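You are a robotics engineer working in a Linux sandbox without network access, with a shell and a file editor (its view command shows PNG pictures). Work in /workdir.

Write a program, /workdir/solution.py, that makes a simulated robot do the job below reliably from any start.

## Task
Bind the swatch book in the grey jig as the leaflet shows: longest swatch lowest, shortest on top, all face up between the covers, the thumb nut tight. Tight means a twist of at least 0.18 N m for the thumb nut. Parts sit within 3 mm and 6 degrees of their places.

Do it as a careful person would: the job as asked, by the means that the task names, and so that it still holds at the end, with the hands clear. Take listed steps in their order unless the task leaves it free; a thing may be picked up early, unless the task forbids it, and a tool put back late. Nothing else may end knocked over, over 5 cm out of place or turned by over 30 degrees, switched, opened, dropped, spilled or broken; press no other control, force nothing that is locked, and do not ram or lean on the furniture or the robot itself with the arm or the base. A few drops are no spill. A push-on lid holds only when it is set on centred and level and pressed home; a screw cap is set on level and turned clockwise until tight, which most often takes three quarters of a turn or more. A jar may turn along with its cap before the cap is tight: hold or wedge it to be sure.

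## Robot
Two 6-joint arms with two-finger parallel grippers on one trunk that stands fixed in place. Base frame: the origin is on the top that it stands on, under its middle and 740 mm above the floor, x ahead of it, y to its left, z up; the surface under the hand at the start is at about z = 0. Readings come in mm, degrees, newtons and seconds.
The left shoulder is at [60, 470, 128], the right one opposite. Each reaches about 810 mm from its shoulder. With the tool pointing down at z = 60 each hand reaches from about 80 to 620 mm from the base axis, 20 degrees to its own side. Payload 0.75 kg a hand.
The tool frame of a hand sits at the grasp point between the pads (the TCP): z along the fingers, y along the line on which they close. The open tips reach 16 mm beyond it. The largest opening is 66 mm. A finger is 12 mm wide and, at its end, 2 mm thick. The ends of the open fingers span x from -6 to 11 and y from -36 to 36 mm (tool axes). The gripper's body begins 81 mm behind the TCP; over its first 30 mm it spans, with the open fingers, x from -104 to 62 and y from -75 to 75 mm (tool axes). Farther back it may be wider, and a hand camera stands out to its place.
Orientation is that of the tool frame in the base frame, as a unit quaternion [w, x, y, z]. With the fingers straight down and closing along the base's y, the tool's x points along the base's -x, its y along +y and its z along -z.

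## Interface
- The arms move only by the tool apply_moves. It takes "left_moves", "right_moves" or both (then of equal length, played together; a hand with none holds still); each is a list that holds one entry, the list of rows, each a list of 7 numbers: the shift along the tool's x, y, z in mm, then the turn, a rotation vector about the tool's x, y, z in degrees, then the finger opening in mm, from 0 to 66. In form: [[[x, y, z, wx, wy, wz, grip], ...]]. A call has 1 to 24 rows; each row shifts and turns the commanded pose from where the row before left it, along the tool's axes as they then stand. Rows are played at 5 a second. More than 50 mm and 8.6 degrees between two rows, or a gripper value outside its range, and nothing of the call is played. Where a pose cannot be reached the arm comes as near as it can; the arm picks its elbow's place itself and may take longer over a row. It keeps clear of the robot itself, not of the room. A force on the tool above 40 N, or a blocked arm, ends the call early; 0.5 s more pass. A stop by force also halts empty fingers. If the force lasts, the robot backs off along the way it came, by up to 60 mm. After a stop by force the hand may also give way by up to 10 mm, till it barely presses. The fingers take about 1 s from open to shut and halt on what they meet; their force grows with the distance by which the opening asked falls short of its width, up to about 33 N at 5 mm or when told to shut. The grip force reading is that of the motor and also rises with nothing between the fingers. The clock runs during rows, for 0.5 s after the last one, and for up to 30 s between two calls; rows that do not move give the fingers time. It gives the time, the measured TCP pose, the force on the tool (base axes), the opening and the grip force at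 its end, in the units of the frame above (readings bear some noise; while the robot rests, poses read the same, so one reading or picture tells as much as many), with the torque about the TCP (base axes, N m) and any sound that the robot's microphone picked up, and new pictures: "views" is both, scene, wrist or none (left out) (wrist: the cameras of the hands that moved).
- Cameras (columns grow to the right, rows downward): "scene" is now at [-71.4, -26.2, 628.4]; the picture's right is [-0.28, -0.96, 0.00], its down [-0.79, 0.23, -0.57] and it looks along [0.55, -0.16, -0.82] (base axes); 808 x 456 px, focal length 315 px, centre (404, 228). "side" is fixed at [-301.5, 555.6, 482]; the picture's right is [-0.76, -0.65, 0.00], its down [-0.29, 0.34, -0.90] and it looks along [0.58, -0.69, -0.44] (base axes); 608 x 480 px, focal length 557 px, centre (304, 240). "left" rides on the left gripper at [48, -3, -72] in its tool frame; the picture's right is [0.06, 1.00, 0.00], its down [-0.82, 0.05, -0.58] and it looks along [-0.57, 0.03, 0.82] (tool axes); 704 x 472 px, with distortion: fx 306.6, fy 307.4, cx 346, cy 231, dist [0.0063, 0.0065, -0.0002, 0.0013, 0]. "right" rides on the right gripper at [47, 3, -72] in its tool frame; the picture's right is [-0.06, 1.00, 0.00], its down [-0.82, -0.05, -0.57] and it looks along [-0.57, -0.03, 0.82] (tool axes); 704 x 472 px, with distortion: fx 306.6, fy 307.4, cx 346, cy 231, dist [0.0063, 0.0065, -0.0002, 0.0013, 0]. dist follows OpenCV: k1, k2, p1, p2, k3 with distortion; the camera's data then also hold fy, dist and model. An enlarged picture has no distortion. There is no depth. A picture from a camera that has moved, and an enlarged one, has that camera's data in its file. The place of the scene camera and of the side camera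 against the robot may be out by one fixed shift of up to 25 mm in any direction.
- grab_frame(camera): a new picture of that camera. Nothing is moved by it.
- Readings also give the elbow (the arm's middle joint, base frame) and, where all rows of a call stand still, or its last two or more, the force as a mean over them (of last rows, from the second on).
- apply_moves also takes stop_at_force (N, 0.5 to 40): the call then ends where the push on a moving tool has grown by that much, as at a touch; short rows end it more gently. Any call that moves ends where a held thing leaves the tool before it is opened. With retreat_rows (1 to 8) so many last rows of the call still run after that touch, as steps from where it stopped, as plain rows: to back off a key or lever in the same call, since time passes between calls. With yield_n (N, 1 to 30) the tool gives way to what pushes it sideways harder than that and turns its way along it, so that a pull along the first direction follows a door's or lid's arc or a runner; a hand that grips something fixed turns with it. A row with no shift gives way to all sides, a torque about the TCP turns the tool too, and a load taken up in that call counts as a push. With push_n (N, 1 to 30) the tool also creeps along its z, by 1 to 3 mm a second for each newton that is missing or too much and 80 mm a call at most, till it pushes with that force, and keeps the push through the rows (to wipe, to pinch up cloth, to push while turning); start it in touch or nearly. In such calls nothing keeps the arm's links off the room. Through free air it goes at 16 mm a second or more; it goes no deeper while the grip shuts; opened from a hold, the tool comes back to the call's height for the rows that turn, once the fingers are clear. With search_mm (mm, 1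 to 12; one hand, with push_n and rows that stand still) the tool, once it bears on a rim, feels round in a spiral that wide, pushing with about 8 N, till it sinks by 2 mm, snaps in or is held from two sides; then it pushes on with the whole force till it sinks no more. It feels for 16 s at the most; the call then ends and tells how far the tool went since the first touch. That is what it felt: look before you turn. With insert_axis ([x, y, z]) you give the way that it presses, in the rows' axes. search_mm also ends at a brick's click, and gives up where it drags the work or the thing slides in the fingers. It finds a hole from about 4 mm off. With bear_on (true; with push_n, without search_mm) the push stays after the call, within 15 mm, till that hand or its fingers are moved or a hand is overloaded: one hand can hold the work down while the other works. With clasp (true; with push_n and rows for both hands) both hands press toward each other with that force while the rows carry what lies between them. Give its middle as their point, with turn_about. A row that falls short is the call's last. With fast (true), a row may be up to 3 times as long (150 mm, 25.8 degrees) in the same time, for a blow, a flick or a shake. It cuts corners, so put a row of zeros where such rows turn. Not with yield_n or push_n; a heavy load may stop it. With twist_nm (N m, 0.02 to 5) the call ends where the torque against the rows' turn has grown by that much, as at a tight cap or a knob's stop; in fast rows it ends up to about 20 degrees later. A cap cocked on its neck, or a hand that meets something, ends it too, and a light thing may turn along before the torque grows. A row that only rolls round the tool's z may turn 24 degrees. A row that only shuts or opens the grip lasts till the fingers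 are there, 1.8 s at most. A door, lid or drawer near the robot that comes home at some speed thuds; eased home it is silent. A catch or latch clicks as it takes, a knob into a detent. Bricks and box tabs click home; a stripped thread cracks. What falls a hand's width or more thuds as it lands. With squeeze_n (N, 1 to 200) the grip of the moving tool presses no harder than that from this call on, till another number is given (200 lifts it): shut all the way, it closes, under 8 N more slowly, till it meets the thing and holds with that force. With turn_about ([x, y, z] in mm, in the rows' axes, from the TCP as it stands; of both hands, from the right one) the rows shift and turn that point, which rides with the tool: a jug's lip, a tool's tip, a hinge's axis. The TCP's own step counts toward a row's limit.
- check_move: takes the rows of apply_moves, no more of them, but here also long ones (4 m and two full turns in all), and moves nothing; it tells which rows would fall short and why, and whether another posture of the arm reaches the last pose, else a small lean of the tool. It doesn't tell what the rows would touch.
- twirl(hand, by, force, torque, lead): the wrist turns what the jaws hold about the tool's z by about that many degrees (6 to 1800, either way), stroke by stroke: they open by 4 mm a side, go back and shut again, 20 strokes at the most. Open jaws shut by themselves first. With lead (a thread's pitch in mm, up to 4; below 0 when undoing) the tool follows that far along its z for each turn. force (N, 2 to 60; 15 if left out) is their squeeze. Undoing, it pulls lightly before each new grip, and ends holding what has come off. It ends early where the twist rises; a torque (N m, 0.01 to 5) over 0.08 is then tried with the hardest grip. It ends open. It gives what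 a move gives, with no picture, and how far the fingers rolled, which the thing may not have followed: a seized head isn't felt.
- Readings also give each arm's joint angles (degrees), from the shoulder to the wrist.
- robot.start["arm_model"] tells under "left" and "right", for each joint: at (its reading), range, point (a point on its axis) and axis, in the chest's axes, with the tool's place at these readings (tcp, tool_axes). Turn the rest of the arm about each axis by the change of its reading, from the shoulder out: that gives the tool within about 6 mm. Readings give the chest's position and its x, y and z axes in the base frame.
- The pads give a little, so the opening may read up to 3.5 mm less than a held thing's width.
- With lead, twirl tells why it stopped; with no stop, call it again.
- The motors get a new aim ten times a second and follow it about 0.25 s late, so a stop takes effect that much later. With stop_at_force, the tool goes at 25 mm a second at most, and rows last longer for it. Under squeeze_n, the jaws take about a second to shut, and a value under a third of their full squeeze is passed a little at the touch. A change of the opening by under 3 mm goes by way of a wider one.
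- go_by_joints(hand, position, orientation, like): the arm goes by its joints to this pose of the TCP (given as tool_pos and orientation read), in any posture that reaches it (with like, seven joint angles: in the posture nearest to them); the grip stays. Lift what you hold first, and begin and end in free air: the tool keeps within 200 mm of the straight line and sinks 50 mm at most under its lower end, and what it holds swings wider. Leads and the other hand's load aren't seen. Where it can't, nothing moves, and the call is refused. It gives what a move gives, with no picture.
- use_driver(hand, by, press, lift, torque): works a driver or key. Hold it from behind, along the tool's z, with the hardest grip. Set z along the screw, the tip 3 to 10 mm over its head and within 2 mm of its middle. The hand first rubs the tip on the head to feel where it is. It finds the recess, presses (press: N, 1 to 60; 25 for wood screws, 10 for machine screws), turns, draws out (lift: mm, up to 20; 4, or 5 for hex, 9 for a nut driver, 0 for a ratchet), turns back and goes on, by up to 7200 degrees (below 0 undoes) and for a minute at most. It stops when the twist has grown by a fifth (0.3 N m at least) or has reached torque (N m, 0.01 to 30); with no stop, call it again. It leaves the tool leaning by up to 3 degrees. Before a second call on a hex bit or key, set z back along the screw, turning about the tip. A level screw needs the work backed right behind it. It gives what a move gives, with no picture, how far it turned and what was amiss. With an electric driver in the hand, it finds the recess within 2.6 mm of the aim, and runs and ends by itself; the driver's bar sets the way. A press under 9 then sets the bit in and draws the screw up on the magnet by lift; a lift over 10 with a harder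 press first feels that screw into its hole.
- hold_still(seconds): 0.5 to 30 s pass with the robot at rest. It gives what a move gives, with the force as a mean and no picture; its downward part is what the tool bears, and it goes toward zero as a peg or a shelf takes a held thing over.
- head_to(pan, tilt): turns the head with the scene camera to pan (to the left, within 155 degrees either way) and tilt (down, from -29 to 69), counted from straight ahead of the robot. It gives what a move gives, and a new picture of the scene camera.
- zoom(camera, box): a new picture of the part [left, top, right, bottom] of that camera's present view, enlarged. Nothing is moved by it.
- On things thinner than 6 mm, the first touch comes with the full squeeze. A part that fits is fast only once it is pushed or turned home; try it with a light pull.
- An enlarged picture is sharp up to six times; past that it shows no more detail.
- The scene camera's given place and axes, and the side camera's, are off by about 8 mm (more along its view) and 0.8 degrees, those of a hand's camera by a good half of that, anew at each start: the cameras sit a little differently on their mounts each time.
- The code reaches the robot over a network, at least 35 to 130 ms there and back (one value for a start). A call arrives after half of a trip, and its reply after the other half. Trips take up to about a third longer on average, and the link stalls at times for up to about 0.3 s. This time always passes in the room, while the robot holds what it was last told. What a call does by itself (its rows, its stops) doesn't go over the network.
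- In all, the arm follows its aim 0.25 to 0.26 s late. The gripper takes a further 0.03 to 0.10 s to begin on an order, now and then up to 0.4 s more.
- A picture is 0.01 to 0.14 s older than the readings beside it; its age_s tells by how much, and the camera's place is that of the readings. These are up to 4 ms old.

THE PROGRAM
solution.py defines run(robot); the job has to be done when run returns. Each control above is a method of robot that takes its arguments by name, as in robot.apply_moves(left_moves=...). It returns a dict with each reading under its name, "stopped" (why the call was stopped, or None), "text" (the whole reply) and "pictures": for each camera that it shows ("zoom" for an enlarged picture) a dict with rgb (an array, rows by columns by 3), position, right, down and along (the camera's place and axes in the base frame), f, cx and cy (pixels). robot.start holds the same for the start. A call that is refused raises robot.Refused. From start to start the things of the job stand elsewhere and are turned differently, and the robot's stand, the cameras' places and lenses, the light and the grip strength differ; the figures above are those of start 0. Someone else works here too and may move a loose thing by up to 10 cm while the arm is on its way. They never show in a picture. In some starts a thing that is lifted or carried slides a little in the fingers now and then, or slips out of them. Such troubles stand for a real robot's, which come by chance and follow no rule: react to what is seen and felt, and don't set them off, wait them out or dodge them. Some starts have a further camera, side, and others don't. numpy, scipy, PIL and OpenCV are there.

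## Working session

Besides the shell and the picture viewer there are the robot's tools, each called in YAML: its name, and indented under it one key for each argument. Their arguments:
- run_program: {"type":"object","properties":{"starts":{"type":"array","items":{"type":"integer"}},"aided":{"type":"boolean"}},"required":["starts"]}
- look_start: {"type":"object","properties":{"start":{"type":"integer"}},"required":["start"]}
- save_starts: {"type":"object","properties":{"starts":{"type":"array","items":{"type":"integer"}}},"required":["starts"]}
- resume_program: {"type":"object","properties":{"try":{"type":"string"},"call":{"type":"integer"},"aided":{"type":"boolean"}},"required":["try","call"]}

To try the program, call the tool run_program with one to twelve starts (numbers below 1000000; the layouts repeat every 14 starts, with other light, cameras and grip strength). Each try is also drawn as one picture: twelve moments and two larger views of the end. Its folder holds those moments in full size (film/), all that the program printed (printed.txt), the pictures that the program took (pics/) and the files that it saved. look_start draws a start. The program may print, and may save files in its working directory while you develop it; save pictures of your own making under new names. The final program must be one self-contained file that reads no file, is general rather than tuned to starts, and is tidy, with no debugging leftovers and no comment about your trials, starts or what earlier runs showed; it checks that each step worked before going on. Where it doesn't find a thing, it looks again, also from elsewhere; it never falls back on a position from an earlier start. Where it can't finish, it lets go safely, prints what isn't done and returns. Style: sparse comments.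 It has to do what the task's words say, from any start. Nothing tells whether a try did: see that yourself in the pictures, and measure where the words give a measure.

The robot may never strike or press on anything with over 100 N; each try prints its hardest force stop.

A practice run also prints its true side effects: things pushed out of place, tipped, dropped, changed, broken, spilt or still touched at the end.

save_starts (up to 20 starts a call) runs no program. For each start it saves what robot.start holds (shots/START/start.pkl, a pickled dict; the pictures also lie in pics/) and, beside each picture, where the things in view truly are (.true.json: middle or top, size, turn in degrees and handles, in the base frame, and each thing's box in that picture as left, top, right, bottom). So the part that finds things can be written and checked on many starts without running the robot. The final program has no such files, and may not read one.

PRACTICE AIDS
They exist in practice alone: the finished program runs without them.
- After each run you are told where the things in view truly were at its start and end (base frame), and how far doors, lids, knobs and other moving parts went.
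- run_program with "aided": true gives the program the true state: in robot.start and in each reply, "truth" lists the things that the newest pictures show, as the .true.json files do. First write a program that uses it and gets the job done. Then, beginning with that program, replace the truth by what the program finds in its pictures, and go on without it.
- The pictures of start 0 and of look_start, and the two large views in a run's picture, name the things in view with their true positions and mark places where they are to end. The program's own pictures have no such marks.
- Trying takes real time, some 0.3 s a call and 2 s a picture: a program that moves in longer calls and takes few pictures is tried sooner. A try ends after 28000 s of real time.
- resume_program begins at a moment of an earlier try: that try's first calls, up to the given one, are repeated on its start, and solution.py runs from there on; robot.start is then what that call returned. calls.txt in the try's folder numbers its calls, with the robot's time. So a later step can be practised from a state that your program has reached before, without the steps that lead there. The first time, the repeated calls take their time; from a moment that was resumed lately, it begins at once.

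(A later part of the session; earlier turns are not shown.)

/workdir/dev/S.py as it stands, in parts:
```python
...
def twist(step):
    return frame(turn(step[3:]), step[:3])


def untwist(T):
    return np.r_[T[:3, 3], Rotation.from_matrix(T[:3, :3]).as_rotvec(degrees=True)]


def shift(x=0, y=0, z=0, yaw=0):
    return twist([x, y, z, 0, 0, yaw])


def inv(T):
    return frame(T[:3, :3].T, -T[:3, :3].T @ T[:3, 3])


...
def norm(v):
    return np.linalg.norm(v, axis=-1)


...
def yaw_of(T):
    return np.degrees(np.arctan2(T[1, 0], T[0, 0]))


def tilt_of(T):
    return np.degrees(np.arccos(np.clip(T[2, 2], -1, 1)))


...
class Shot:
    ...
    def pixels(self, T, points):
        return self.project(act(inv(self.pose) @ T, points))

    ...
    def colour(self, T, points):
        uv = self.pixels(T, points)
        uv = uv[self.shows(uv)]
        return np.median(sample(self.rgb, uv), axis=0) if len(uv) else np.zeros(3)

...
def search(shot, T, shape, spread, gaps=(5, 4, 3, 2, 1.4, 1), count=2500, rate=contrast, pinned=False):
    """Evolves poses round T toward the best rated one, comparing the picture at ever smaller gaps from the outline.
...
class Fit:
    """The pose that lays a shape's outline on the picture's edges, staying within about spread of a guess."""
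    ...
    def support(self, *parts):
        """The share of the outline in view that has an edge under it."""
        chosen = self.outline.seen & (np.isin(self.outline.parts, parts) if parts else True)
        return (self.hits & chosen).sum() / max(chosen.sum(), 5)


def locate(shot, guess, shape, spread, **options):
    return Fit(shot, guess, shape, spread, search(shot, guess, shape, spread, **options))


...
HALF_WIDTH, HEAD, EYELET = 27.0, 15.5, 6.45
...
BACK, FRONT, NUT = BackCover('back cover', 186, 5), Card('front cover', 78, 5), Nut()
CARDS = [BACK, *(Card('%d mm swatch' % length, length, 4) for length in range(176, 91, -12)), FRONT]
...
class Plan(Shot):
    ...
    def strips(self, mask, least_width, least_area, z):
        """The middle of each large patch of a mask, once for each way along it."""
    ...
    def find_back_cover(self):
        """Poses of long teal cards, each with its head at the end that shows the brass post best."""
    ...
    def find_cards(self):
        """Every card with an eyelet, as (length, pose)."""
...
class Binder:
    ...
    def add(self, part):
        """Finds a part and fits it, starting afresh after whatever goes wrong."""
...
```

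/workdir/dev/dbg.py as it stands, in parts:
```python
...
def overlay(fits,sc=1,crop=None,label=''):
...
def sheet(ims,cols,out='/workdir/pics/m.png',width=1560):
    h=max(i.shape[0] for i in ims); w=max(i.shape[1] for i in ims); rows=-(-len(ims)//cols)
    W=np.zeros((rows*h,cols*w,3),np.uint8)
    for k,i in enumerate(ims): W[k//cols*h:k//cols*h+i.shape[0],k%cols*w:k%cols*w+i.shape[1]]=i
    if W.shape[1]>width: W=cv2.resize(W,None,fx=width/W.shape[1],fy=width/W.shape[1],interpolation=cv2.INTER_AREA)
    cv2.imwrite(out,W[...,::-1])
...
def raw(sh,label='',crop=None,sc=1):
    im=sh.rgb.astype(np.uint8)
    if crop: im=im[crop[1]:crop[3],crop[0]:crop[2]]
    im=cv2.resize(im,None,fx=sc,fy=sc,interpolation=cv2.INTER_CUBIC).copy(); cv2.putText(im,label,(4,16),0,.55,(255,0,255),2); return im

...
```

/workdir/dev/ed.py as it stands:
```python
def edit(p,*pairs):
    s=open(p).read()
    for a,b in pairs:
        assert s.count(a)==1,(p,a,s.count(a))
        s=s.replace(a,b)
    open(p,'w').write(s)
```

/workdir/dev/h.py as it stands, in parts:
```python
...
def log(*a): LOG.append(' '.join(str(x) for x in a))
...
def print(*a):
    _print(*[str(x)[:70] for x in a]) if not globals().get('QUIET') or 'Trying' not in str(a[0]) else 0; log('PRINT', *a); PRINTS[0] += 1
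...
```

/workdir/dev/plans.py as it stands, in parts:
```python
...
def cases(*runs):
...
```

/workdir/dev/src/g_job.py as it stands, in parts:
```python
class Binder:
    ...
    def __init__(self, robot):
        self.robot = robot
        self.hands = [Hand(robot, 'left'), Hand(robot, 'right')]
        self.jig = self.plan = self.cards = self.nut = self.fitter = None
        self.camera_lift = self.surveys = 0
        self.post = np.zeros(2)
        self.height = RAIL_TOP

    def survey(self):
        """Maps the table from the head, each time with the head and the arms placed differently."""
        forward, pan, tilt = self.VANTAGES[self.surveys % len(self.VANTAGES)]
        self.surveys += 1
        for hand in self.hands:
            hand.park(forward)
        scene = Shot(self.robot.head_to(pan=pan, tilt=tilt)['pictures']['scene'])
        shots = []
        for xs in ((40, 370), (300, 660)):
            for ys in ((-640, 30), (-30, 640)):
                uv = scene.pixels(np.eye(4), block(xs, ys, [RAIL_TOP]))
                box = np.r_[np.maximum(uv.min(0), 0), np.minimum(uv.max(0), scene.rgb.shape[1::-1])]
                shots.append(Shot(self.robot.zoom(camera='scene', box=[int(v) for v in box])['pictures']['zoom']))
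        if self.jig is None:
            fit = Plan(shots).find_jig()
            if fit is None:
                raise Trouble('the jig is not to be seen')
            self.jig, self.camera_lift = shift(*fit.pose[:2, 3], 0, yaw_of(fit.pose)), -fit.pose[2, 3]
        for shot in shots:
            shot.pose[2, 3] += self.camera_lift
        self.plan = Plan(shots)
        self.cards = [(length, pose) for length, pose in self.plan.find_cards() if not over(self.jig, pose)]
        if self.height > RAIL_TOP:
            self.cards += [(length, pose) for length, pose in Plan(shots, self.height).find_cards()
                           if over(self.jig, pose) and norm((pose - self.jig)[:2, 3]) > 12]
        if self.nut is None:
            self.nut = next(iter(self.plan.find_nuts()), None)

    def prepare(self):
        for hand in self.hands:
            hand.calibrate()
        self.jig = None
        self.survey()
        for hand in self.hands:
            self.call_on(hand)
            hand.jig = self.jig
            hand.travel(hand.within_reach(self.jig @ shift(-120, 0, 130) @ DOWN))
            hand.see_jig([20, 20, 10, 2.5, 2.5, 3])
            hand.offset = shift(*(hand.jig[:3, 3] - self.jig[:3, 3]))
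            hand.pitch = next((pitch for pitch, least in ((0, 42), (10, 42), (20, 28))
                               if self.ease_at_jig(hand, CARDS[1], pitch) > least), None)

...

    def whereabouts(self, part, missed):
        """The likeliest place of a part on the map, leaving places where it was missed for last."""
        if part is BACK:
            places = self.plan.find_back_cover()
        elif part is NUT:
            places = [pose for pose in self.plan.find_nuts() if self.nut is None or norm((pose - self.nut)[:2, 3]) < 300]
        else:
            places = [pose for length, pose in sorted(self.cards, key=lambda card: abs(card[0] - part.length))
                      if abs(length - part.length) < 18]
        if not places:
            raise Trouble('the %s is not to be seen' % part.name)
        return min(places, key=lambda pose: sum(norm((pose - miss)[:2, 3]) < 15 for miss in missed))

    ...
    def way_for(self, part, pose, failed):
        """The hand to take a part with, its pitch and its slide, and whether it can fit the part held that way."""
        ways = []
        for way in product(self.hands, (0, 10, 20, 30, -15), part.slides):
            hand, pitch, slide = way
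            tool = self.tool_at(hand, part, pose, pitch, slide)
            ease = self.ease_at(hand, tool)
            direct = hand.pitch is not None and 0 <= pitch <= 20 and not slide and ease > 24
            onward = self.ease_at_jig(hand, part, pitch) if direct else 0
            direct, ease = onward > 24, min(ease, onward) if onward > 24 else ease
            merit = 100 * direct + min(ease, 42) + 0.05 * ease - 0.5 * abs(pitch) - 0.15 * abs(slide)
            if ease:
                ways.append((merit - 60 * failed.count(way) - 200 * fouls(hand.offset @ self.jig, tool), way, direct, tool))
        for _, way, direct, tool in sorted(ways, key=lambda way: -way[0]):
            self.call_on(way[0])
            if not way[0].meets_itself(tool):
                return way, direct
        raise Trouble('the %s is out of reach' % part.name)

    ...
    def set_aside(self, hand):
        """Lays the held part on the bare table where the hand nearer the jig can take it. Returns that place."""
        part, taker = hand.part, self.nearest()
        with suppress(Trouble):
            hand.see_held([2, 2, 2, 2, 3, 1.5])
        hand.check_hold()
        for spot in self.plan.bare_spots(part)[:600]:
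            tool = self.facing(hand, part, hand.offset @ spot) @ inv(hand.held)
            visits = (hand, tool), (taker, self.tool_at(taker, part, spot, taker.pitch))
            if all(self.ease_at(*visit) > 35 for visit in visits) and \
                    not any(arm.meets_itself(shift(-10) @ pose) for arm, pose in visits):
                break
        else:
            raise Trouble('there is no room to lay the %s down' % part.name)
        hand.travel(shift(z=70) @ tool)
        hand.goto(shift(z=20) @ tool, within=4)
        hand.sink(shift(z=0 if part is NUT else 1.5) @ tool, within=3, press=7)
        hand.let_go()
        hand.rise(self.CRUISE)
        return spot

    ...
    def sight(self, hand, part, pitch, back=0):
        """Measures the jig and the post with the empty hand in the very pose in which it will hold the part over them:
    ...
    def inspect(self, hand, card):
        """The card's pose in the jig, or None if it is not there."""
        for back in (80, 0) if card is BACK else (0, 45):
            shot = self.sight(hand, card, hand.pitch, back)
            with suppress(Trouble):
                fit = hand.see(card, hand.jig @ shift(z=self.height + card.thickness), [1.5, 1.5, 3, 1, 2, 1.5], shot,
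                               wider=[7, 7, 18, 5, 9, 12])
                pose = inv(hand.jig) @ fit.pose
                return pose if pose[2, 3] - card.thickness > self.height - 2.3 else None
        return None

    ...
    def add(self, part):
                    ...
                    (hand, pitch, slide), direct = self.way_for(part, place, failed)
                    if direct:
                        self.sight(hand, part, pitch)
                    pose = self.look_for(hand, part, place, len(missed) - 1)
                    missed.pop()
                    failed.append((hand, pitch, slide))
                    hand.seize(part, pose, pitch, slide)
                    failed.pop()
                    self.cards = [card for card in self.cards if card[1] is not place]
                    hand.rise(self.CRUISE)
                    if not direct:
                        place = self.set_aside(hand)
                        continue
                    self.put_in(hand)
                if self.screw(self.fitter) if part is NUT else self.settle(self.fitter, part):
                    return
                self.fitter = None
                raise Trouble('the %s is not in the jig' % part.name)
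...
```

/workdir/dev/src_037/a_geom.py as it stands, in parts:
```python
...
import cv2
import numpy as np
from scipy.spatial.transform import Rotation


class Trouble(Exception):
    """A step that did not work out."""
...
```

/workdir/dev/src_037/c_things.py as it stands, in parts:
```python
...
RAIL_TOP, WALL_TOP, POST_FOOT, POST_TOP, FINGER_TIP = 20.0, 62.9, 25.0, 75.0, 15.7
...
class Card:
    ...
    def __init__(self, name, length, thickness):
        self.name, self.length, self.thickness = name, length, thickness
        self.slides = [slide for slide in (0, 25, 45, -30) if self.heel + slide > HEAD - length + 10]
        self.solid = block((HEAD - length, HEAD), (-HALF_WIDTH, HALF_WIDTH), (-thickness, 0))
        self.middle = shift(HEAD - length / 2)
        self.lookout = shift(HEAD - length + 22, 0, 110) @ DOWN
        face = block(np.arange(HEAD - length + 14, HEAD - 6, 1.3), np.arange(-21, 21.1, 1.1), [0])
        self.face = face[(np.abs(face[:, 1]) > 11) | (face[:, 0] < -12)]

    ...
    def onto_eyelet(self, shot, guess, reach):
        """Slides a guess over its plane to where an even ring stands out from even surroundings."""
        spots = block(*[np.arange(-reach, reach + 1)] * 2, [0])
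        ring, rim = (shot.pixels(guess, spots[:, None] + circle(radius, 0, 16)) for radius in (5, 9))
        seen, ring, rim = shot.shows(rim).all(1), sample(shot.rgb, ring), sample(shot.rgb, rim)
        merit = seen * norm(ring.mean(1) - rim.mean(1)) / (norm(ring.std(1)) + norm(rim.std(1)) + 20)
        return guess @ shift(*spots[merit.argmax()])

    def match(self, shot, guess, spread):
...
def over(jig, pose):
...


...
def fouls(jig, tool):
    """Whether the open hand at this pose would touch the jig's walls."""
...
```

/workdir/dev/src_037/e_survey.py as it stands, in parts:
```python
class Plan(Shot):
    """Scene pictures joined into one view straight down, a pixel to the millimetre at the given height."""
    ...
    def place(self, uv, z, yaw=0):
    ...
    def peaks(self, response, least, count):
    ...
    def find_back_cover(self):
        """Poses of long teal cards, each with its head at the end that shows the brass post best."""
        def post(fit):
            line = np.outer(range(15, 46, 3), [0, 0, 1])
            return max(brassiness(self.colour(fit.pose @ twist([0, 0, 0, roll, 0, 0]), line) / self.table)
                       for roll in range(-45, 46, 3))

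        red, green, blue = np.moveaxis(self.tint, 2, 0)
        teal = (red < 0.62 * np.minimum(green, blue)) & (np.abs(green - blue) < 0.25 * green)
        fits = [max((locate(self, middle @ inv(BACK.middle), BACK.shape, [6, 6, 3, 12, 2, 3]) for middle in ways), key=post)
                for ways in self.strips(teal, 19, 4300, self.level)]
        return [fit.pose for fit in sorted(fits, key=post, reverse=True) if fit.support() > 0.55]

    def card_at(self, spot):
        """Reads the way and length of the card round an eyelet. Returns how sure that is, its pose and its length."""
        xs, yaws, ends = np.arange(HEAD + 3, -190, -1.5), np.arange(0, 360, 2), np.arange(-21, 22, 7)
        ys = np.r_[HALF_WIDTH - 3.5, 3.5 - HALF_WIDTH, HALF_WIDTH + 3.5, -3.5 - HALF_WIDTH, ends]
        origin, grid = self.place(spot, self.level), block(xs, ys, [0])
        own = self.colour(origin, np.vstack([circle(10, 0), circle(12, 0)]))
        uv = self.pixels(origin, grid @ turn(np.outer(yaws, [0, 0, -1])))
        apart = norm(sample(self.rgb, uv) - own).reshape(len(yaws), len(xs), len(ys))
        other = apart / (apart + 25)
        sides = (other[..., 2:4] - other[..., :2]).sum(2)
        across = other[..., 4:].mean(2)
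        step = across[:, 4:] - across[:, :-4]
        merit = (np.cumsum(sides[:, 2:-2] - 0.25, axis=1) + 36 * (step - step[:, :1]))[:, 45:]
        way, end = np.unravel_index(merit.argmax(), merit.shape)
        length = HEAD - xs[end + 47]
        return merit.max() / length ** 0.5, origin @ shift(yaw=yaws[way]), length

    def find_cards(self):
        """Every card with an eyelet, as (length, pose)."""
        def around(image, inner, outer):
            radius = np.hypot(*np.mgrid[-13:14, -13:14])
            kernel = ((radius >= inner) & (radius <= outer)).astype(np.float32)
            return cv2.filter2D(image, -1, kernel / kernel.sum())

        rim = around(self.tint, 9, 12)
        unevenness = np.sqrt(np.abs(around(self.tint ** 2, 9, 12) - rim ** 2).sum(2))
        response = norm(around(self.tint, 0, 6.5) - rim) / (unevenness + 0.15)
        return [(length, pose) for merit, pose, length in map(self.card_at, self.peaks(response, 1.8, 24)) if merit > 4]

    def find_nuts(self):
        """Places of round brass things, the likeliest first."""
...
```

```bash
cd /workdir/dev && cp -r src src_039 && python3 - <<'E'
import glob,re,numpy as np
D=[]
for f in glob.glob('/workdir/runs/03[78]*/log.txt'):
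    for l in open(f):
        m=re.search(r'look_for\S* (.*) \[(.*)\] d \[(.*)\] sup',l)
        if m and 'thumb' not in m[1]: D.append([float(x) for x in m[3].split()])
D=np.array(D); print(len(D)); print(np.percentile(np.abs(D),[50,90,97,99],axis=0).round(1))
E
cat > t44.py <<'E'
from plans import *
def fit_card(p,card,pose):
    fits=[]
    for guess in (pose,):
        start=search(p,guess,card.shape,[0.7,0.7,25,10,9,3],pinned=True)
        fits.append(Fit(p,start,card.shape,[5,5,8,4,4,3]))
    return max(fits,key=Fit.support)
seen=set(); ims=[]
for run,tag,part,mk,jig,true in cases('039'):
    if tag=='first' or not true or part in (BACK,NUT) or (run,part.name) in seen: continue
    seen.add((run,part.name))
    p=mk(); c=np.array(true[0][1]); uv=p.pixels(np.eye(4),c[None])[0]
    l,pose=min(p.find_cards(),key=lambda k:norm(p.pixels(k[1],part.middle[:3,3][None])[0]-uv))
    t=time.time(); f=fit_card(p,part,pose); m=f.pose@part.middle
    print(len(ims),run[9:],part.name[:5],true[0][1:],'err',m[:3,3]-c-[0,0,2],'tilt %.0f'%tilt_of(m),untwist(inv(shift(yaw=yaw_of(m)))@m)[3:5],'sup',[round(float(f.support(k)),2) for k in range(4)],'%.1fs'%(time.time()-t))
    u=uv.astype(int); ims.append(overlay(f,1,[max(u[0]-120,0),max(u[1]-130,0),u[0]+120,u[1]+130],str(len(ims))))
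sheet(ims,7,width=1700)
E
python3 t44.py
```

```text
296
[[ 2.6  2.2  1.1  0.5  0.5  0.7]
 [ 7.7  8.7  5.6  2.5  2.4  1.8]
 [13.6 19.5  9.3  4.8  4.8  4.8]
 [19.6 23.7 12.   5.1 11.2  7.4]]
0 0 164 m ([122.0, -113.0, 2.0], -10.0, 0) err [-0.18  0.81 -8.71] tilt 11 [11.27  0.11] sup [1.0, 0.89, 1.0, 1.0] 1.1s
1 0 152 m ([293.0, -34.0, 10.0], -80.0, 10) err [ 1.67 -2.68 -3.4 ] tilt 11 [-10.5   3.2] sup [1.0, 1.0, 1.0, 1.0] 1.0s
2 0 140 m ([319.0, -484.0, 18.0], -72.0, 0) err [ -3.42 -14.31 -14.35] tilt 4 [ 3.56 -1.34] sup [1.0, 1.0, 1.0, 0.43] 0.9s
3 0 128 m ([120.0, -105.0, 2.0], -9.0, 0) err [-0.48  2.51 -2.54] tilt 5 [5.14 1.14] sup [0.99, 1.0, 1.0, 1.0] 1.0s
4 0 116 m ([245.0, -244.0, 18.0], -71.0, 0) err [-1.61 -6.8  -9.77] tilt 3 [2.68 0.45] sup [1.0, 1.0, 1.0, 1.0] 1.0s
5 0 104 m ([341.0, -105.0, 67.0], -90.0, 17) err [ 2.02 -4.54 -6.17] tilt 16 [  0.35 -15.54] sup [1.0, 1.0, 1.0, 1.0] 1.0s
6 0 92 mm ([345.0, -100.0, 56.0], -90.0, 0) err [ 1.15 -4.01 -3.33] tilt 2 [-0.09  2.25] sup [1.0, 1.0, 1.0, 0.96] 0.8s
7 1 176 m ([287.0, -73.0, 19.0], -98.0, 15) err [ 12.39  -1.16 -11.88] tilt 16 [-16.13  -0.46] sup [1.0, 0.32, 1.0, 1.0] 1.3s
8 1 164 m ([310.0, 4.0, 57.0], -89.0, 18) err [10.26 -1.18 -6.52] tilt 15 [ -0.15 -15.4 ] sup [1.0, 0.94, 0.38, 1.0] 1.2s
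9 12 164 m ([268.0, 192.0, 18.0], -90.0, 0) err [ 11.75   3.96 -21.01] tilt 2 [ 0.35 -2.26] sup [1.0, 1.0, 1.0, 1.0] 1.6s
10 12 140 m ([339.0, -164.0, 10.0], -89.0, 16) err [95.66  2.83 12.47] tilt 5 [-4.78 -2.18] sup [0.64, 1.0, 0.0, 0.75] 1.2s
11 13 164 m ([243.0, 222.0, 18.0], -77.0, 0) err [ 34.68   5.47 -16.82] tilt 2 [ 0.23 -2.14] sup [1.0, 0.95, 1.0, 1.0] 1.2s
12 13 152 m ([302.0, 7.0, 19.0], -83.0, 19) err [32.46  0.99 -9.51] tilt 20 [-18.93   4.81] sup [0.99, 1.0, 0.88, 1.0] 1.0s
13 146 176 m ([306.0, 50.0, 48.0], -89.0, 14) err [-5.9  12.78 -2.86] tilt 14 [  0.56 -14.2 ] sup [1.0, 1.0, 1.0, 0.82] 1.1s
14 146 164 m ([308.0, 54.0, 56.0], -89.0, 18) err [ 2.55 14.18 -7.06] tilt 10 [ 3.46 -9.62] sup [0.99, 1.0, 1.0, 0.36] 1.0s
15 3 176 m ([297.0, -201.0, 15.0], -95.0, 15) err [-16.64   1.68   5.03] tilt 5 [-2.6  -3.87] sup [0.82, 0.37, 1.0, 0.93] 1.2s
16 4 176 m ([287.0, -122.0, 8.0], -90.0, 13) err [-2.24 -5.39  0.68] tilt 26 [-25.29   3.88] sup [0.82, 0.05, 0.38, 0.57] 1.0s
17 4 164 m ([239.0, 150.0, 22.0], -74.0, 0) err [ -0.52  -2.97 -10.52] tilt 4 [ 4.06 -0.7 ] sup [0.99, 0.78, 1.0, 1.0] 0.9s
18 4 140 m ([336.0, -116.0, 10.0], -94.0, 14) err [  7.06  -8.84 -20.48] tilt 14 [13.98 -0.35] sup [1.0, 1.0, 1.0, 1.0] 0.8s
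19 4 128 m ([257.0, 133.0, 22.0], -81.0, 24) err [-4.75 -5.92 -2.04] tilt 25 [24.73  3.94] sup [1.0, 1.0, 0.71, 1.0] 0.8s
20 5 176 m ([306.0, -49.0, 48.0], -90.0, 14) err [ 8.23 -4.8  -3.86] tilt 15 [ -0.9  -14.96] sup [1.0, 1.0, 1.0, 1.0] 1.1s
21 6 140 m ([317.0, -295.0, 21.0], -73.0, 5) err [ -2.31  -5.86 -18.38] tilt 7 [ 6.91 -2.33] sup [1.0, 1.0, 1.0, 1.0] 1.0s
22 6 128 m ([271.0, 423.0, 18.0], -91.0, 0) err [ -1.69  17.53 -19.61] tilt 3 [-2.24 -2.42] sup [1.0, 1.0, 1.0, 0.64] 0.9s
23 6 104 m ([304.0, -246.0, 18.0], -70.0, 0) err [  0.8   -7.07 -22.8 ] tilt 3 [ 0.79 -2.78] sup [1.0, 1.0, 1.0, 1.0] 0.7s
24 6 92 mm ([310.0, 176.0, 18.0], -90.0, 0) err [ -1.68   9.08 -18.53] tilt 2 [ 0.91 -1.96] sup [1.0, 1.0, 1.0, 1.0] 0.7s
25 6 front ([459.0, -59.0, 19.0], -172.0, 0) err [ 56.41 -10.   -80.6 ] tilt 6 [5.02 2.88] sup [1.0, 1.0, 0.45, 0.54] 0.8s
26 7 176 m ([256.0, -52.0, 48.0], -89.0, 14) err [-21.15  12.36  -0.23] tilt 13 [ -2.52 -12.8 ] sup [1.0, 0.78, 1.0, 1.0] 1.1s
27 8 176 m ([273.0, -326.0, 18.0], -84.0, 0) err [ 17.53 -15.35 -15.58] tilt 3 [ 2.07 -2.46] sup [0.99, 0.84, 1.0, 1.0] 1.2s
28 8 164 m ([269.0, 220.0, 18.0], -97.0, 0) err [ 20.19  -1.24 -17.49] tilt 3 [-1.4  -2.33] sup [1.0, 1.0, 1.0, 1.0] 1.2s
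29 8 140 m ([322.0, -99.0, 54.0], -89.0, 12) err [14.04 -8.38 -7.23] tilt 12 [ -0.27 -12.42] sup [1.0, 1.0, 1.0, 1.0] 0.9s
```

```bash
cd /workdir/dev && python3 - <<'E'
from ed import edit
edit('src/a_geom.py',("import numpy as np\n","import numpy as np\nfrom scipy.optimize import linear_sum_assignment\n"))
edit('src/e_survey.py',
('''        """Reads the way and length of the card round an eyelet. Returns how sure that is, its pose and its length."""''',
 '''        """Reads the outline round an eyelet. Returns its pose, its colour, and how well each card's length fits it."""'''),
('''        way, end = np.unravel_index(merit.argmax(), merit.shape)
        length = HEAD - xs[end + 47]
        return merit.max() / length ** 0.5, origin @ shift(yaw=yaws[way]), length
''','''        pose, lengths = origin @ shift(yaw=yaws[merit.max(1).argmax()]), HEAD - xs[47:-2]
        fits = [merit[:, np.abs(lengths - card.length) < 4.5].max() / card.length ** 0.5 for card in CARDS[1:]]
        return pose, np.log(self.colour(pose, FRONT.face) / self.table + 1e-3), np.array(fits)
'''),
('''        """Every card with an eyelet, as (length, pose)."""''','''        """What card_at reads at each eyelet."""'''),
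('''        return [(length, pose) for merit, pose, length in map(self.card_at, self.peaks(response, 1.8, 24)) if merit > 4]
''','''        return [self.card_at(spot) for spot in self.peaks(response, 1.5, 30)]

    def card_colours(self):
        """Tells the cards apart by their lengths while they all lie flat, and returns the colour of each."""
        found = self.find_cards()
        fits = np.reshape([fits for _, _, fits in found], (-1, len(CARDS) - 1)).T
        cards, chosen = linear_sum_assignment(fits, maximize=True)
        if len(cards) < len(fits) or fits[cards, chosen].min() < 3.5:
            raise Trouble('not all the cards are to be seen')
        return {card: found[index][1] for card, index in zip(CARDS[1:], chosen)}

    def find_card(self, card, colours):
        """Poses of cards of this one's colour, the likeliest first."""
        def gap(colour, other):
            return norm((colour - colours[other]) @ [[0.2, 1, 0], [0.2, -1, 1], [0.2, 0, -1]])

        return [pose for pose, colour, fits in sorted(self.find_cards(), key=lambda found: -found[2].max())
                if fits.max() > 2.5 and gap(colour, card) <= min(0.2, *(gap(colour, other) for other in colours))]
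'''))
E
python3 build.py h.py drop.py; cat > t45.py <<'E'
from plans import *
known={}; seen=set()
for run,tag,part,mk,jig,true in cases('037','038','039'):
    p=mk()
    if tag=='first':
        f=p.find_cards(); M=np.array([x[2] for x in f]).T; r,c=linear_sum_assignment(M,maximize=True)
        rest=np.delete(M,c,1); 
        known[run]=col=p.card_colours(); ref=known.setdefault('ref',col)
        bad=[k.name for k in col if min(ref,key=lambda o:norm((col[k]-ref[o])@[[0.2,1,0],[0.2,-1,1],[0.2,0,-1]])) is not k]
        # margin: best total with any one assignment forbidden
        mg=[]
        for i,j in zip(r,c):
            N=M.copy(); N[i,j]=-99; a,b=linear_sum_assignment(N,maximize=True); mg.append(M[r,c].sum()-N[a,b].sum())
        p.find_cards=lambda:f
        print(run,len(f),'min %.1f'%M[r,c].min(),'rest %.1f'%(rest.max() if rest.size else 0),'margin %.1f'%min(mg),bad,[len(p.find_card(k,col)) for k in CARDS[1:]])
        continue
    if not true or part in (BACK,NUT): continue
    c=np.array(true[0][1]); uv=p.pixels(np.eye(4),c[None])[0]
    out=['off %.0f dyaw %.0f'%(norm(p.pixels(pose,part.middle[:3,3][None])[0]-uv),(yaw_of(pose)-true[0][2]-90+180)%360-180) for pose in p.find_card(part,known[run])]
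    print('     ',tag,part.name,true[0][3],out)
E
python3 t45.py
```

```text
037_start14 13 min 7.2 rest 2.3 margin 1.3 [] [1, 1, 1, 1, 1, 1, 1, 1, 1]
037_start15 12 min 7.4 rest 2.2 margin 1.2 [] [1, 1, 1, 1, 1, 1, 1, 1, 1]
037_start16 13 min 6.4 rest 3.0 margin 1.0 [] [1, 1, 1, 1, 1, 1, 1, 1, 3]
037_start19 14 min 7.2 rest 2.9 margin 0.8 [] [1, 1, 1, 1, 1, 1, 1, 2, 1]
037_start20 13 min 6.6 rest 2.3 margin 1.5 [] [1, 1, 1, 1, 1, 1, 1, 1, 1]
037_start21 13 min 8.0 rest 2.0 margin 1.4 [] [1, 1, 1, 1, 1, 1, 1, 1, 1]
037_start22 14 min 7.4 rest 2.9 margin 1.6 [] [1, 1, 1, 1, 1, 1, 1, 2, 1]
037_start23 11 min 5.4 rest 2.7 margin 1.1 [] [1, 1, 1, 1, 1, 1, 1, 1, 3]
037_start24 13 min 7.6 rest 2.3 margin 1.7 [] [1, 1, 1, 1, 1, 1, 1, 1, 1]
037_start25 12 min 7.1 rest 2.6 margin 1.3 [] [1, 1, 1, 1, 1, 1, 1, 1, 2]
037_start26 14 min 7.4 rest 2.7 margin 1.4 [] [1, 1, 1, 1, 1, 1, 1, 1, 2]
037_start27 14 min 7.3 rest 2.1 margin 1.8 [] [1, 1, 1, 1, 1, 1, 1, 1, 1]
038_start102 11 min 7.9 rest 2.3 margin 1.7 [] [1, 1, 1, 1, 1, 1, 1, 1, 1]
038_start113 12 min 6.7 rest 2.7 margin 1.1 [] [1, 1, 1, 1, 1, 1, 1, 1, 2]
038_start124 14 min 7.0 rest 3.0 margin 1.7 [] [1, 1, 1, 1, 1, 1, 1, 1, 2]
038_start135 12 min 6.2 rest 2.6 margin 1.1 [] [1, 1, 1, 1, 1, 1, 1, 1, 3]
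038_start146 13 min 6.5 rest 2.4 margin 1.1 [] [1, 1, 1, 1, 1, 1, 1, 1, 1]
038_start157 12 min 7.9 rest 2.5 margin 1.6 [] [1, 1, 1, 1, 1, 1, 1, 1, 2]
038_start168 12 min 7.5 rest 2.4 margin 1.2 [] [1, 1, 1, 1, 1, 1, 1, 1, 1]
038_start179 12 min 7.3 rest 2.3 margin 1.1 [] [1, 1, 1, 1, 1, 1, 1, 1, 1]
038_start190 12 min 6.7 rest 2.8 margin 1.0 [] [1, 1, 1, 1, 1, 1, 1, 1, 2]
038_start201 14 min 7.9 rest 2.7 margin 1.4 [] [1, 1, 1, 1, 1, 1, 1, 1, 2]
038_start212 14 min 7.1 rest 2.6 margin 1.0 [] [1, 1, 1, 1, 1, 1, 1, 1, 2]
038_start223 12 min 6.9 rest 2.5 margin 1.6 [] [1, 1, 1, 1, 1, 1, 1, 1, 1]
039_start0 13 min 6.7 rest 2.3 margin 1.4 [] [1, 1, 1, 1, 1, 1, 1, 1, 1]
      4 164 mm swatch 0 ['off 3 dyaw -2']
      5 164 mm swatch 0 ['off 4 dyaw -2']
      6 152 mm swatch 10 ['off 5 dyaw 0']
      7 140 mm swatch 0 ['off 13 dyaw -2']
      8 128 mm swatch 0 ['off 2 dyaw -1']
      9 116 mm swatch 0 ['off 7 dyaw -1']
      10 104 mm swatch 17 ['off 10 dyaw -4']
      11 104 mm swatch 17 ['off 8 dyaw -4']
      13 92 mm swatch 0 ['off 4 dyaw -2']
039_start1 12 min 6.4 rest 2.4 margin 1.6 [] [1, 1, 1, 1, 1, 1, 1, 1, 1]
      3 176 mm swatch 15 ['off 6 dyaw -0']
      4 164 mm swatch 18 ['off 23 dyaw -1']
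      5 164 mm swatch 18 ['off 23 dyaw -1']
039_start12 13 min 6.6 rest 2.3 margin 1.6 [] [1, 1, 1, 1, 1, 1, 1, 1, 1]
      3 164 mm swatch 0 ['off 1 dyaw -2']
      4 140 mm swatch 16 []
      5 140 mm swatch 16 []
039_start13 11 min 7.6 rest 2.6 margin 1.8 [] [1, 1, 1, 1, 1, 1, 1, 1, 2]
      7 164 mm swatch 0 ['off 26 dyaw -1']
      8 152 mm swatch 19 ['off 22 dyaw -1']
      9 152 mm swatch 19 ['off 19 dyaw -1']
039_start146 13 min 6.3 rest 2.3 margin 0.8 [] [1, 1, 1, 1, 1, 1, 1, 1, 1]
      3 176 mm swatch 14 ['off 15 dyaw 1']
      4 176 mm swatch 14 ['off 15 dyaw 1']
      7 164 mm swatch 18 ['off 18 dyaw 1']
      8 164 mm swatch 18 ['off 17 dyaw 1']
039_start3 12 min 8.5 rest 2.9 margin 1.8 [] [1, 1, 1, 1, 1, 1, 1, 1, 2]
      3 176 mm swatch 15 ['off 9 dyaw -1']
      4 176 mm swatch 17 ['off 7 dyaw 0']
039_start4 12 min 8.5 rest 1.6 margin 1.8 [] [1, 1, 1, 1, 1, 1, 1, 1, 1]
      4 176 mm swatch 13 ['off 10 dyaw 2']
      5 164 mm swatch 0 ['off 7 dyaw 0']
      6 140 mm swatch 14 ['off 8 dyaw 0']
      7 128 mm swatch 24 ['off 9 dyaw 1']
      8 128 mm swatch 24 ['off 9 dyaw 1']
039_start5 12 min 7.7 rest 2.2 margin 1.2 [] [1, 1, 1, 1, 1, 1, 1, 1, 1]
      3 176 mm swatch 14 ['off 24 dyaw 0']
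      4 176 mm swatch 14 ['off 23 dyaw -2']
039_start6 13 min 7.0 rest 2.5 margin 1.2 [] [1, 1, 1, 1, 1, 1, 1, 1, 1]
      4 140 mm swatch 5 ['off 14 dyaw -1']
      5 128 mm swatch 0 ['off 12 dyaw -1']
      6 104 mm swatch 0 ['off 12 dyaw 0']
      7 92 mm swatch 0 ['off 13 dyaw 0']
      8 front cover 0 ['off 14 dyaw 2']
039_start7 13 min 7.4 rest 2.3 margin 1.6 [] [1, 1, 1, 1, 1, 1, 1, 1, 1]
      3 176 mm swatch 14 ['off 14 dyaw -1']
      4 176 mm swatch 14 ['off 15 dyaw -1']
039_start8 13 min 7.0 rest 2.5 margin 1.2 [] [1, 1, 1, 1, 1, 1, 1, 1, 2]
      3 176 mm swatch 0 ['off 11 dyaw -2']
      4 164 mm swatch 0 ['off 13 dyaw -1']
      5 140 mm swatch 12 ['off 24 dyaw -3']
      6 140 mm swatch 12 ['off 24 dyaw -3']
039_start9 12 min 6.7 rest 2.5 margin 1.6 [] [1, 1, 1, 1, 1, 1, 1, 1, 1]
```

```bash
cd /workdir/dev && cat > t46.py <<'E'
from plans import *
ims=[]
for run,tag,part,mk,jig,true in cases('039_start12','039_start9'):
    if tag=='first' or (run.endswith('12') and tag=='3'): continue
    p=mk(); c=np.array(true[0][1]); uv=p.pixels(np.eye(4),c[None])[0]
    if part is BACK:
        red, green, blue = np.moveaxis(p.tint, 2, 0)
        teal = (red < 0.62 * np.minimum(green, blue)) & (np.abs(green - blue) < 0.25 * green)
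        for ways in p.strips(teal,19,4300,20):
            for sp in ([6, 6, 3, 12, 2, 3],[12, 6, 12, 12, 7, 3]):
              for m in ways:
                f=locate(p,m@inv(BACK.middle),BACK.shape,sp); print(tag,untwist(inv(jig)@f.pose),f.support())
        print([untwist(inv(jig)@x) for x in p.find_back_cover()])
    else:
        def around(image, inner, outer):
            radius = np.hypot(*np.mgrid[-13:14, -13:14])
            kernel = ((radius >= inner) & (radius <= outer)).astype(np.float32)
            return cv2.filter2D(image, -1, kernel / kernel.sum())
        rim = around(p.tint, 9, 12)
        un = np.sqrt(np.abs(around(p.tint ** 2, 9, 12) - rim ** 2).sum(2))
        r = norm(around(p.tint, 0, 6.5) - rim) / (un + 0.15)
        pk=[s for s in p.peaks(r,0.8,300) if norm(s-uv)<80]
        print([(s,round(float(r[s[1],s[0]]),2),p.card_at(s)[2].max().round(1),round(yaw_of(p.card_at(s)[0]))) for s in pk])
    u=uv.astype(int); ims.append(raw(p,tag,[u[0]-90,u[1]-130,u[0]+90,u[1]+130],2))
sheet(ims,4)
E
python3 t46.py
```

```text
2 [-120.85  124.38   20.03    0.28   -0.29 -141.3 ] 0.9631901840490797
2 [  0.3  221.36  20.16  -0.21  -0.3   38.74] 0.9570552147239264
2 [-114.17  131.33   23.11   -4.93   -5.68 -142.62] 0.8957055214723927
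2 [  8.42 224.33  10.59  -4.03   4.19  37.12] 0.8773006134969326
[array([  0.3 , 221.36,  20.16,  -0.21,  -0.3 ,  38.74])]
[((np.int64(824), np.int64(274)), 3.05, np.float32(1.9), 2), ((np.int64(767), np.int64(271)), 1.57, np.float32(1.2), -2), ((np.int64(869), np.int64(386)), 1.16, np.float32(0.5), 176), ((np.int64(833), np.int64(391)), 0.81, np.float32(1.7), -172), ((np.int64(797), np.int64(355)), 0.8, np.float32(-0.7), -90)]
[((np.int64(824), np.int64(274)), 2.95, np.float32(2.1), 2), ((np.int64(767), np.int64(272)), 1.52, np.float32(1.2), -2), ((np.int64(869), np.int64(386)), 1.07, np.float32(1.0), 100), ((np.int64(833), np.int64(392)), 0.82, np.float32(2.1), -174), ((np.int64(797), np.int64(383)), 0.82, np.float32(-0.6), -88)]
2 [-122.77    9.87   22.6    -0.87    7.01 -172.24] 0.588957055214724
2 [28.04 33.99 24.57 -0.38  0.34  9.05] 0.6073619631901841
2 [-130.01    8.69   36.28   11.83    1.85 -171.38] 0.9325153374233128
2 [22.21 30.62 57.34  1.4  -7.93  8.26] 0.9263803680981595
[array([28.04, 33.99, 24.57, -0.38,  0.34,  9.05])]
3 [-122.33    8.59   19.88    1.29    1.04 -171.09] 0.6012269938650306
3 [29.04 28.73 23.28 -2.    0.21  7.48] 0.5766871165644172
3 [-129.63    7.55   34.9    13.37    1.96 -171.39] 0.9325153374233128
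3 [22.06 30.85 33.79  1.51  1.42  8.87] 0.656441717791411
[array([29.04, 28.73, 23.28, -2.  ,  0.21,  7.48])]
```

View /workdir/pics/m.png

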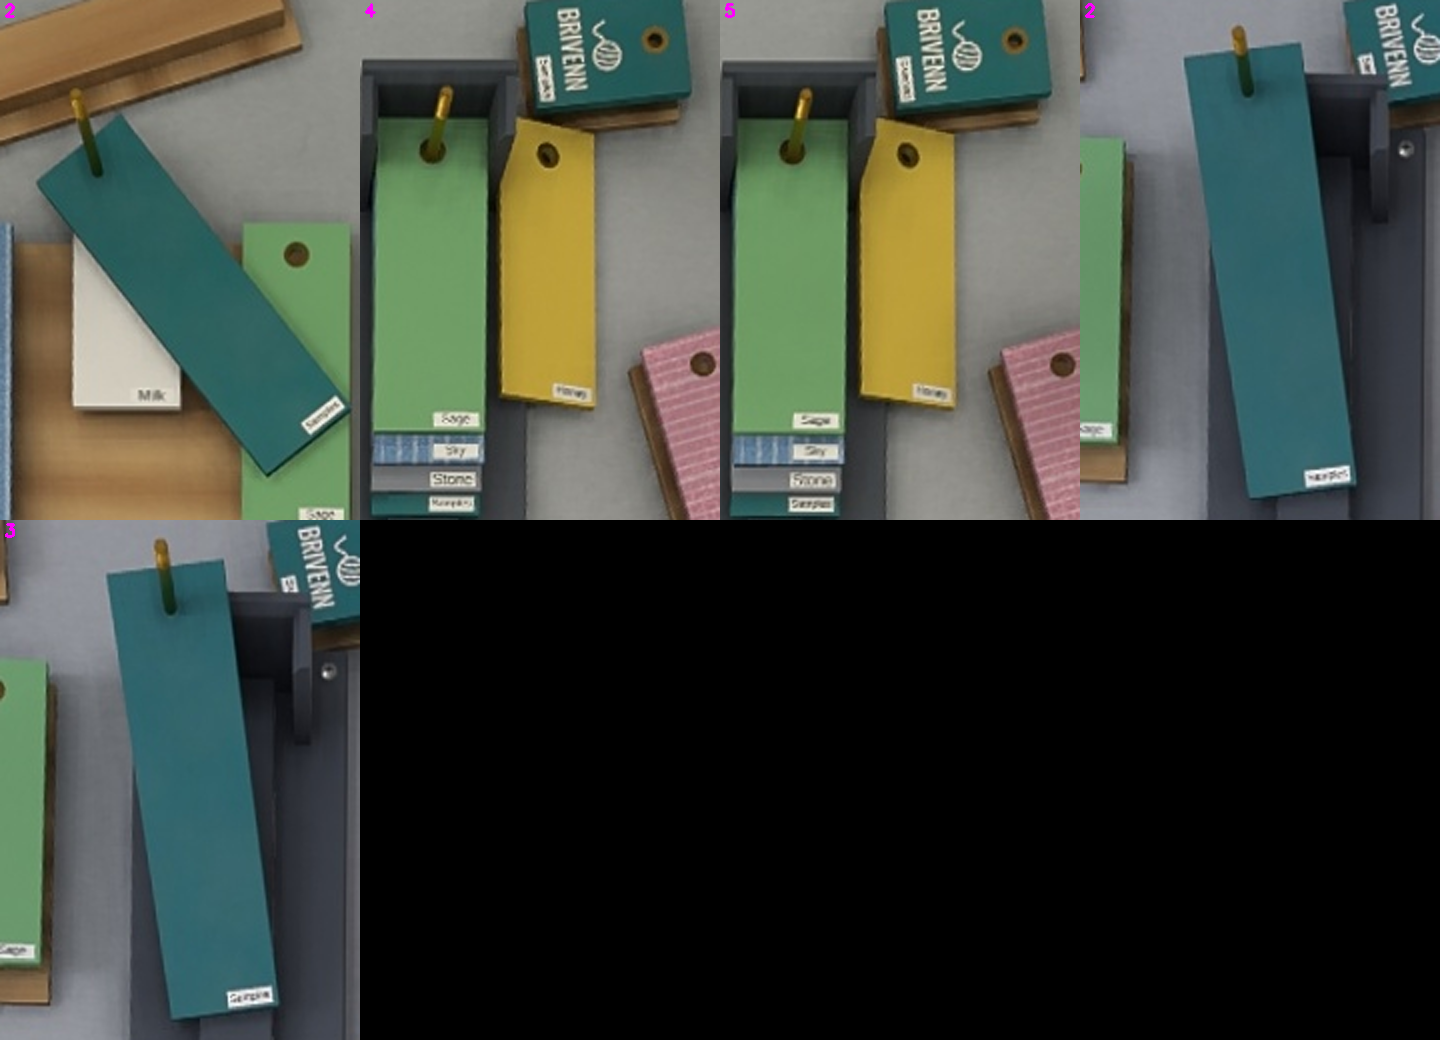

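```bash
cd /workdir/dev && python3 - <<'E'
from ed import edit
edit('src/e_survey.py',
('''        ys = np.r_[HALF_WIDTH - 3.5, 3.5 - HALF_WIDTH, HALF_WIDTH + 3.5, -3.5 - HALF_WIDTH, ends]
''','''        ys = np.r_[np.outer(HALF_WIDTH + np.array([-8, -3.5, 3.5]), [1, -1]).ravel(), ends]
'''),
('''        sides = (other[..., 2:4] - other[..., :2]).sum(2)
        across = other[..., 4:].mean(2)
''','''        sides = other[..., :6] @ [-0.5, -0.5, -0.5, -0.5, 1, 1]
        across = other[..., 6:].mean(2)
'''),
('''        return [self.card_at(spot) for spot in self.peaks(response, 1.5, 30)]
''','''        found = [self.card_at(spot) for spot in self.peaks(response, 1.5, 30)]
        return sorted((card for card in found if card[2].max() > 3.5), key=lambda card: -card[2].max())
'''),
('''        """What card_at reads at each eyelet."""''','''        """What card_at reads at each eyelet, the clearest card first."""'''),
('''        if len(cards) < len(fits) or fits[cards, chosen].min() < 3.5:''','''        if len(cards) < len(fits):'''),
('''        """Poses of cards of this one's colour, the likeliest first."""''','''        """Poses of cards of this one's colour."""'''),
('''        return [pose for pose, colour, fits in sorted(self.find_cards(), key=lambda found: -found[2].max())
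                if fits.max() > 2.5 and gap(colour, card) <= min(0.2, *(gap(colour, other) for other in colours))]
''','''        return [pose for pose, colour, _ in self.find_cards()
                if gap(colour, card) <= min(0.2, *(gap(colour, other) for other in colours))]
'''),
("if fit.support() > 0.55]","if fit.support() > 0.45]"))
E
python3 build.py h.py drop.py; sed -i "s/rest=np.delete(M,c,1); /rest=np.delete(M,c,1)/" t45.py; python3 t45.py | awk '/^03/{print $1,$2,$4,$6,$8,$9,$10,$11,$12,$13,$14,$15,$16,$17,$18} !/^03/{ if ($0 !~ /off [0-9]+ dyaw -?[0-4].\]$/) print}'
```

```text
037_start14 9 7.8 0.0 1.1 [] [1, 1, 1, 1, 1, 1, 1, 1, 1]
037_start15 9 7.4 0.0 1.3 [] [1, 1, 1, 1, 1, 1, 1, 1, 1]
037_start16 10 6.4 3.6 0.7 [] [1, 1, 1, 1, 1, 1, 1, 1, 2]
037_start19 9 7.6 0.0 0.7 [] [1, 1, 1, 1, 1, 1, 1, 1, 1]
037_start20 9 6.6 0.0 1.6 [] [1, 1, 1, 1, 1, 1, 1, 1, 1]
037_start21 9 7.6 0.0 1.4 [] [1, 1, 1, 1, 1, 1, 1, 1, 1]
037_start22 9 7.3 0.0 1.6 [] [1, 1, 1, 1, 1, 1, 1, 1, 1]
037_start23 9 5.4 0.0 0.9 [] [1, 1, 1, 1, 1, 1, 1, 1, 1]
037_start24 9 7.6 0.0 1.6 [] [1, 1, 1, 1, 1, 1, 1, 1, 1]
037_start25 9 7.3 0.0 1.3 [] [1, 1, 1, 1, 1, 1, 1, 1, 1]
037_start26 9 7.4 0.0 1.3 [] [1, 1, 1, 1, 1, 1, 1, 1, 1]
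037_start27 9 6.9 0.0 1.7 [] [1, 1, 1, 1, 1, 1, 1, 1, 1]
038_start102 9 7.8 0.0 1.6 [] [1, 1, 1, 1, 1, 1, 1, 1, 1]
038_start113 9 6.6 0.0 1.1 [] [1, 1, 1, 1, 1, 1, 1, 1, 1]
038_start124 9 7.5 0.0 1.7 [] [1, 1, 1, 1, 1, 1, 1, 1, 1]
038_start135 9 6.3 0.0 1.1 [] [1, 1, 1, 1, 1, 1, 1, 1, 1]
038_start146 9 6.7 0.0 1.0 [] [1, 1, 1, 1, 1, 1, 1, 1, 1]
038_start157 9 8.0 0.0 1.6 [] [1, 1, 1, 1, 1, 1, 1, 1, 1]
038_start168 9 7.9 0.0 1.1 [] [1, 1, 1, 1, 1, 1, 1, 1, 1]
038_start179 9 7.2 0.0 1.0 [] [1, 1, 1, 1, 1, 1, 1, 1, 1]
038_start190 9 6.6 0.0 1.1 [] [1, 1, 1, 1, 1, 1, 1, 1, 1]
038_start201 9 7.8 0.0 1.4 [] [1, 1, 1, 1, 1, 1, 1, 1, 1]
038_start212 9 7.1 0.0 0.9 [] [1, 1, 1, 1, 1, 1, 1, 1, 1]
038_start223 9 6.8 0.0 1.6 [] [1, 1, 1, 1, 1, 1, 1, 1, 1]
039_start0 9 7.1 0.0 1.4 [] [1, 1, 1, 1, 1, 1, 1, 1, 1]
039_start1 9 6.3 0.0 1.7 [] [1, 1, 1, 1, 1, 1, 1, 1, 1]
039_start12 9 7.2 0.0 1.7 [] [1, 1, 1, 1, 1, 1, 1, 1, 1]
      4 140 mm swatch 16 []
      5 140 mm swatch 16 []
039_start13 9 7.0 0.0 2.0 [] [1, 1, 1, 1, 1, 1, 1, 1, 1]
039_start146 9 6.5 0.0 0.8 [] [1, 1, 1, 1, 1, 1, 1, 1, 1]
039_start3 9 8.6 0.0 1.7 [] [1, 1, 1, 1, 1, 1, 1, 1, 1]
039_start4 9 8.1 0.0 1.8 [] [1, 1, 1, 1, 1, 1, 1, 1, 1]
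039_start5 9 7.8 0.0 1.2 [] [1, 1, 1, 1, 1, 1, 1, 1, 1]
039_start6 9 7.1 0.0 1.2 [] [1, 1, 1, 1, 1, 1, 1, 1, 1]
039_start7 9 7.2 0.0 1.6 [] [1, 1, 1, 1, 1, 1, 1, 1, 1]
039_start8 9 6.9 0.0 1.2 [] [1, 1, 1, 1, 1, 1, 1, 1, 1]
039_start9 9 6.9 0.0 1.6 [] [1, 1, 1, 1, 1, 1, 1, 1, 1]
```

```bash
cd /workdir/dev && python3 - <<'E'
from ed import edit
edit('src/e_survey.py',
("if card[2].max() > 3.5)","if card[2].max() > 2)"),
("        if len(cards) < len(fits):","        if len(cards) < len(fits) or fits[cards, chosen].min() < 4:"),
('''        """Poses of cards of this one's colour."""''','''        """The pose of the clearest card of this one's colour, in a list that is empty if there is none."""'''),
("for other in colours))]\n","for other in colours))][:1]\n"))
edit('src/c_things.py',
('''        merit = seen * norm(ring.mean(1) - rim.mean(1)) / (norm(ring.std(1)) + norm(rim.std(1)) + 20)
        return guess @ shift(*spots[merit.argmax()])
''','''        merit = seen * norm(ring.mean(1) - rim.mean(1)) / (norm(ring.std(1)) + norm(rim.std(1)) + 20)
        return guess @ shift(*spots[np.argmax(merit / (1 + (norm(spots) / 35) ** 4))])
'''))
edit('src/g_job.py',
("self.jig = self.plan = self.cards = self.nut = self.fitter = None","self.jig = self.plan = self.colours = self.nut = self.fitter = None"),
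('''        self.cards = [(length, pose) for length, pose in self.plan.find_cards() if not over(self.jig, pose)]
        if self.height > RAIL_TOP:
            self.cards += [(length, pose) for length, pose in Plan(shots, self.height).find_cards()
                           if over(self.jig, pose) and norm((pose - self.jig)[:2, 3]) > 12]
        if self.nut is None:
            self.nut = next(iter(self.plan.find_nuts()), None)
''',''),
('''        self.jig = None
        self.survey()
''','''        self.jig = None
        self.survey()
        self.colours, self.nut = self.plan.card_colours(), next(iter(self.plan.find_nuts()), None)
'''),
('''    def whereabouts(self, part, missed):''','''    def on_jig(self, part, pose):
        """The poses that a part seen over the jig may have: flat on the pile, or with its head propped up."""
        spot, yaw = self.plan.pixels(pose, [0, 0, 0]), yaw_of(pose)
        flat = self.plan.place(spot, self.height + part.thickness, yaw)
        if part is NUT:
            return [flat, pose]
        pitch = np.degrees(np.arcsin((POST_TOP - self.height) / (part.length - HEAD)))
        propped = self.plan.place(spot, POST_TOP + part.thickness, yaw) @ twist([0, 0, 0, 0, -pitch, 0])
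        return sorted([flat, propped], key=lambda pose: norm((pose - self.jig)[:2, 3]))

    def whereabouts(self, part, missed):'''),
('''            places = [pose for length, pose in sorted(self.cards, key=lambda card: abs(card[0] - part.length))
                      if abs(length - part.length) < 18]
        if not places:
            raise Trouble('the %s is not to be seen' % part.name)
''','''            places = self.plan.find_card(part, self.colours)
        if not places:
            raise Trouble('the %s is not to be seen' % part.name)
        if over(self.jig, places[0] @ part.middle):
            places = self.on_jig(part, places[0])
'''),
('''            direct = hand.pitch is not None and 0 <= pitch <= 20 and not slide and ease > 24
''','''            direct = hand.pitch is not None and 0 <= pitch <= 20 and not slide and ease > 24 and off_jig
'''),
('''        ways = []
        for way in product(''','''        ways, off_jig = [], not over(self.jig, pose @ part.middle)
        for way in product('''),
('''                ways.append((merit - 60 * failed.count(way) - 200 * fouls(hand.offset @ self.jig, tool), way, direct, tool))
''','''                merit -= sum(40 * (way == other) + 70 * (slide == other[2]) for other in failed)
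                ways.append((merit - 300 * fouls(hand.offset @ self.jig, tool), way, direct, tool))
'''),
('''            shot = self.sight(hand, card, hand.pitch, back)
            with suppress(Trouble):
''','''            with suppress(Trouble):
                shot = self.sight(hand, card, hand.pitch, back)
'''),
('''                    self.cards = [card for card in self.cards if card[1] is not place]
''',''),
)
edit('src/c_things.py',("for slide in (0, 25, 45, -30) if","for slide in (0, 25, 45, -35, -70) if"))
E
grep -n "def add" -A36 src/g_job.py
```

```text
389:    def add(self, part):
390-        """Finds a part and fits it, starting afresh after whatever goes wrong."""
391-        self.fitter, place, missed, failed, stale = None, None, [], [], False
392-        for _ in range(10):
393-            try:
394-                if self.fitter is None:
395-                    if place is None:
396-                        if stale:
397-                            self.survey()
398-                        place = self.whereabouts(part, missed)
399-                    missed.append(place)
400-                    (hand, pitch, slide), direct = self.way_for(part, place, failed)
401-                    if direct:
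402-                        self.sight(hand, part, pitch)
403-                    pose = self.look_for(hand, part, place, len(missed) - 1)
404-                    missed.pop()
405-                    failed.append((hand, pitch, slide))
406-                    hand.seize(part, pose, pitch, slide)
407-                    failed.pop()
408-                    hand.rise(self.CRUISE)
409-                    if not direct:
410-                        place = self.set_aside(hand)
411-                        continue
412-                    self.put_in(hand)
413-                if self.screw(self.fitter) if part is NUT else self.settle(self.fitter, part):
414-                    return
415-                self.fitter = None
416-                raise Trouble('the %s is not in the jig' % part.name)
417-            except Trouble as trouble:
418-                print('Trying again:', trouble)
419-                place, stale = self.recover(), True
420-        raise Trouble('the %s could not be fitted' % part.name)
421-
422-    def finish(self):
423-        """Tightening twists the book; turning single cards back can in turn ease the nut."""
424-        if self.square_up():
425-            if not self.screw(self.nearest()):
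```

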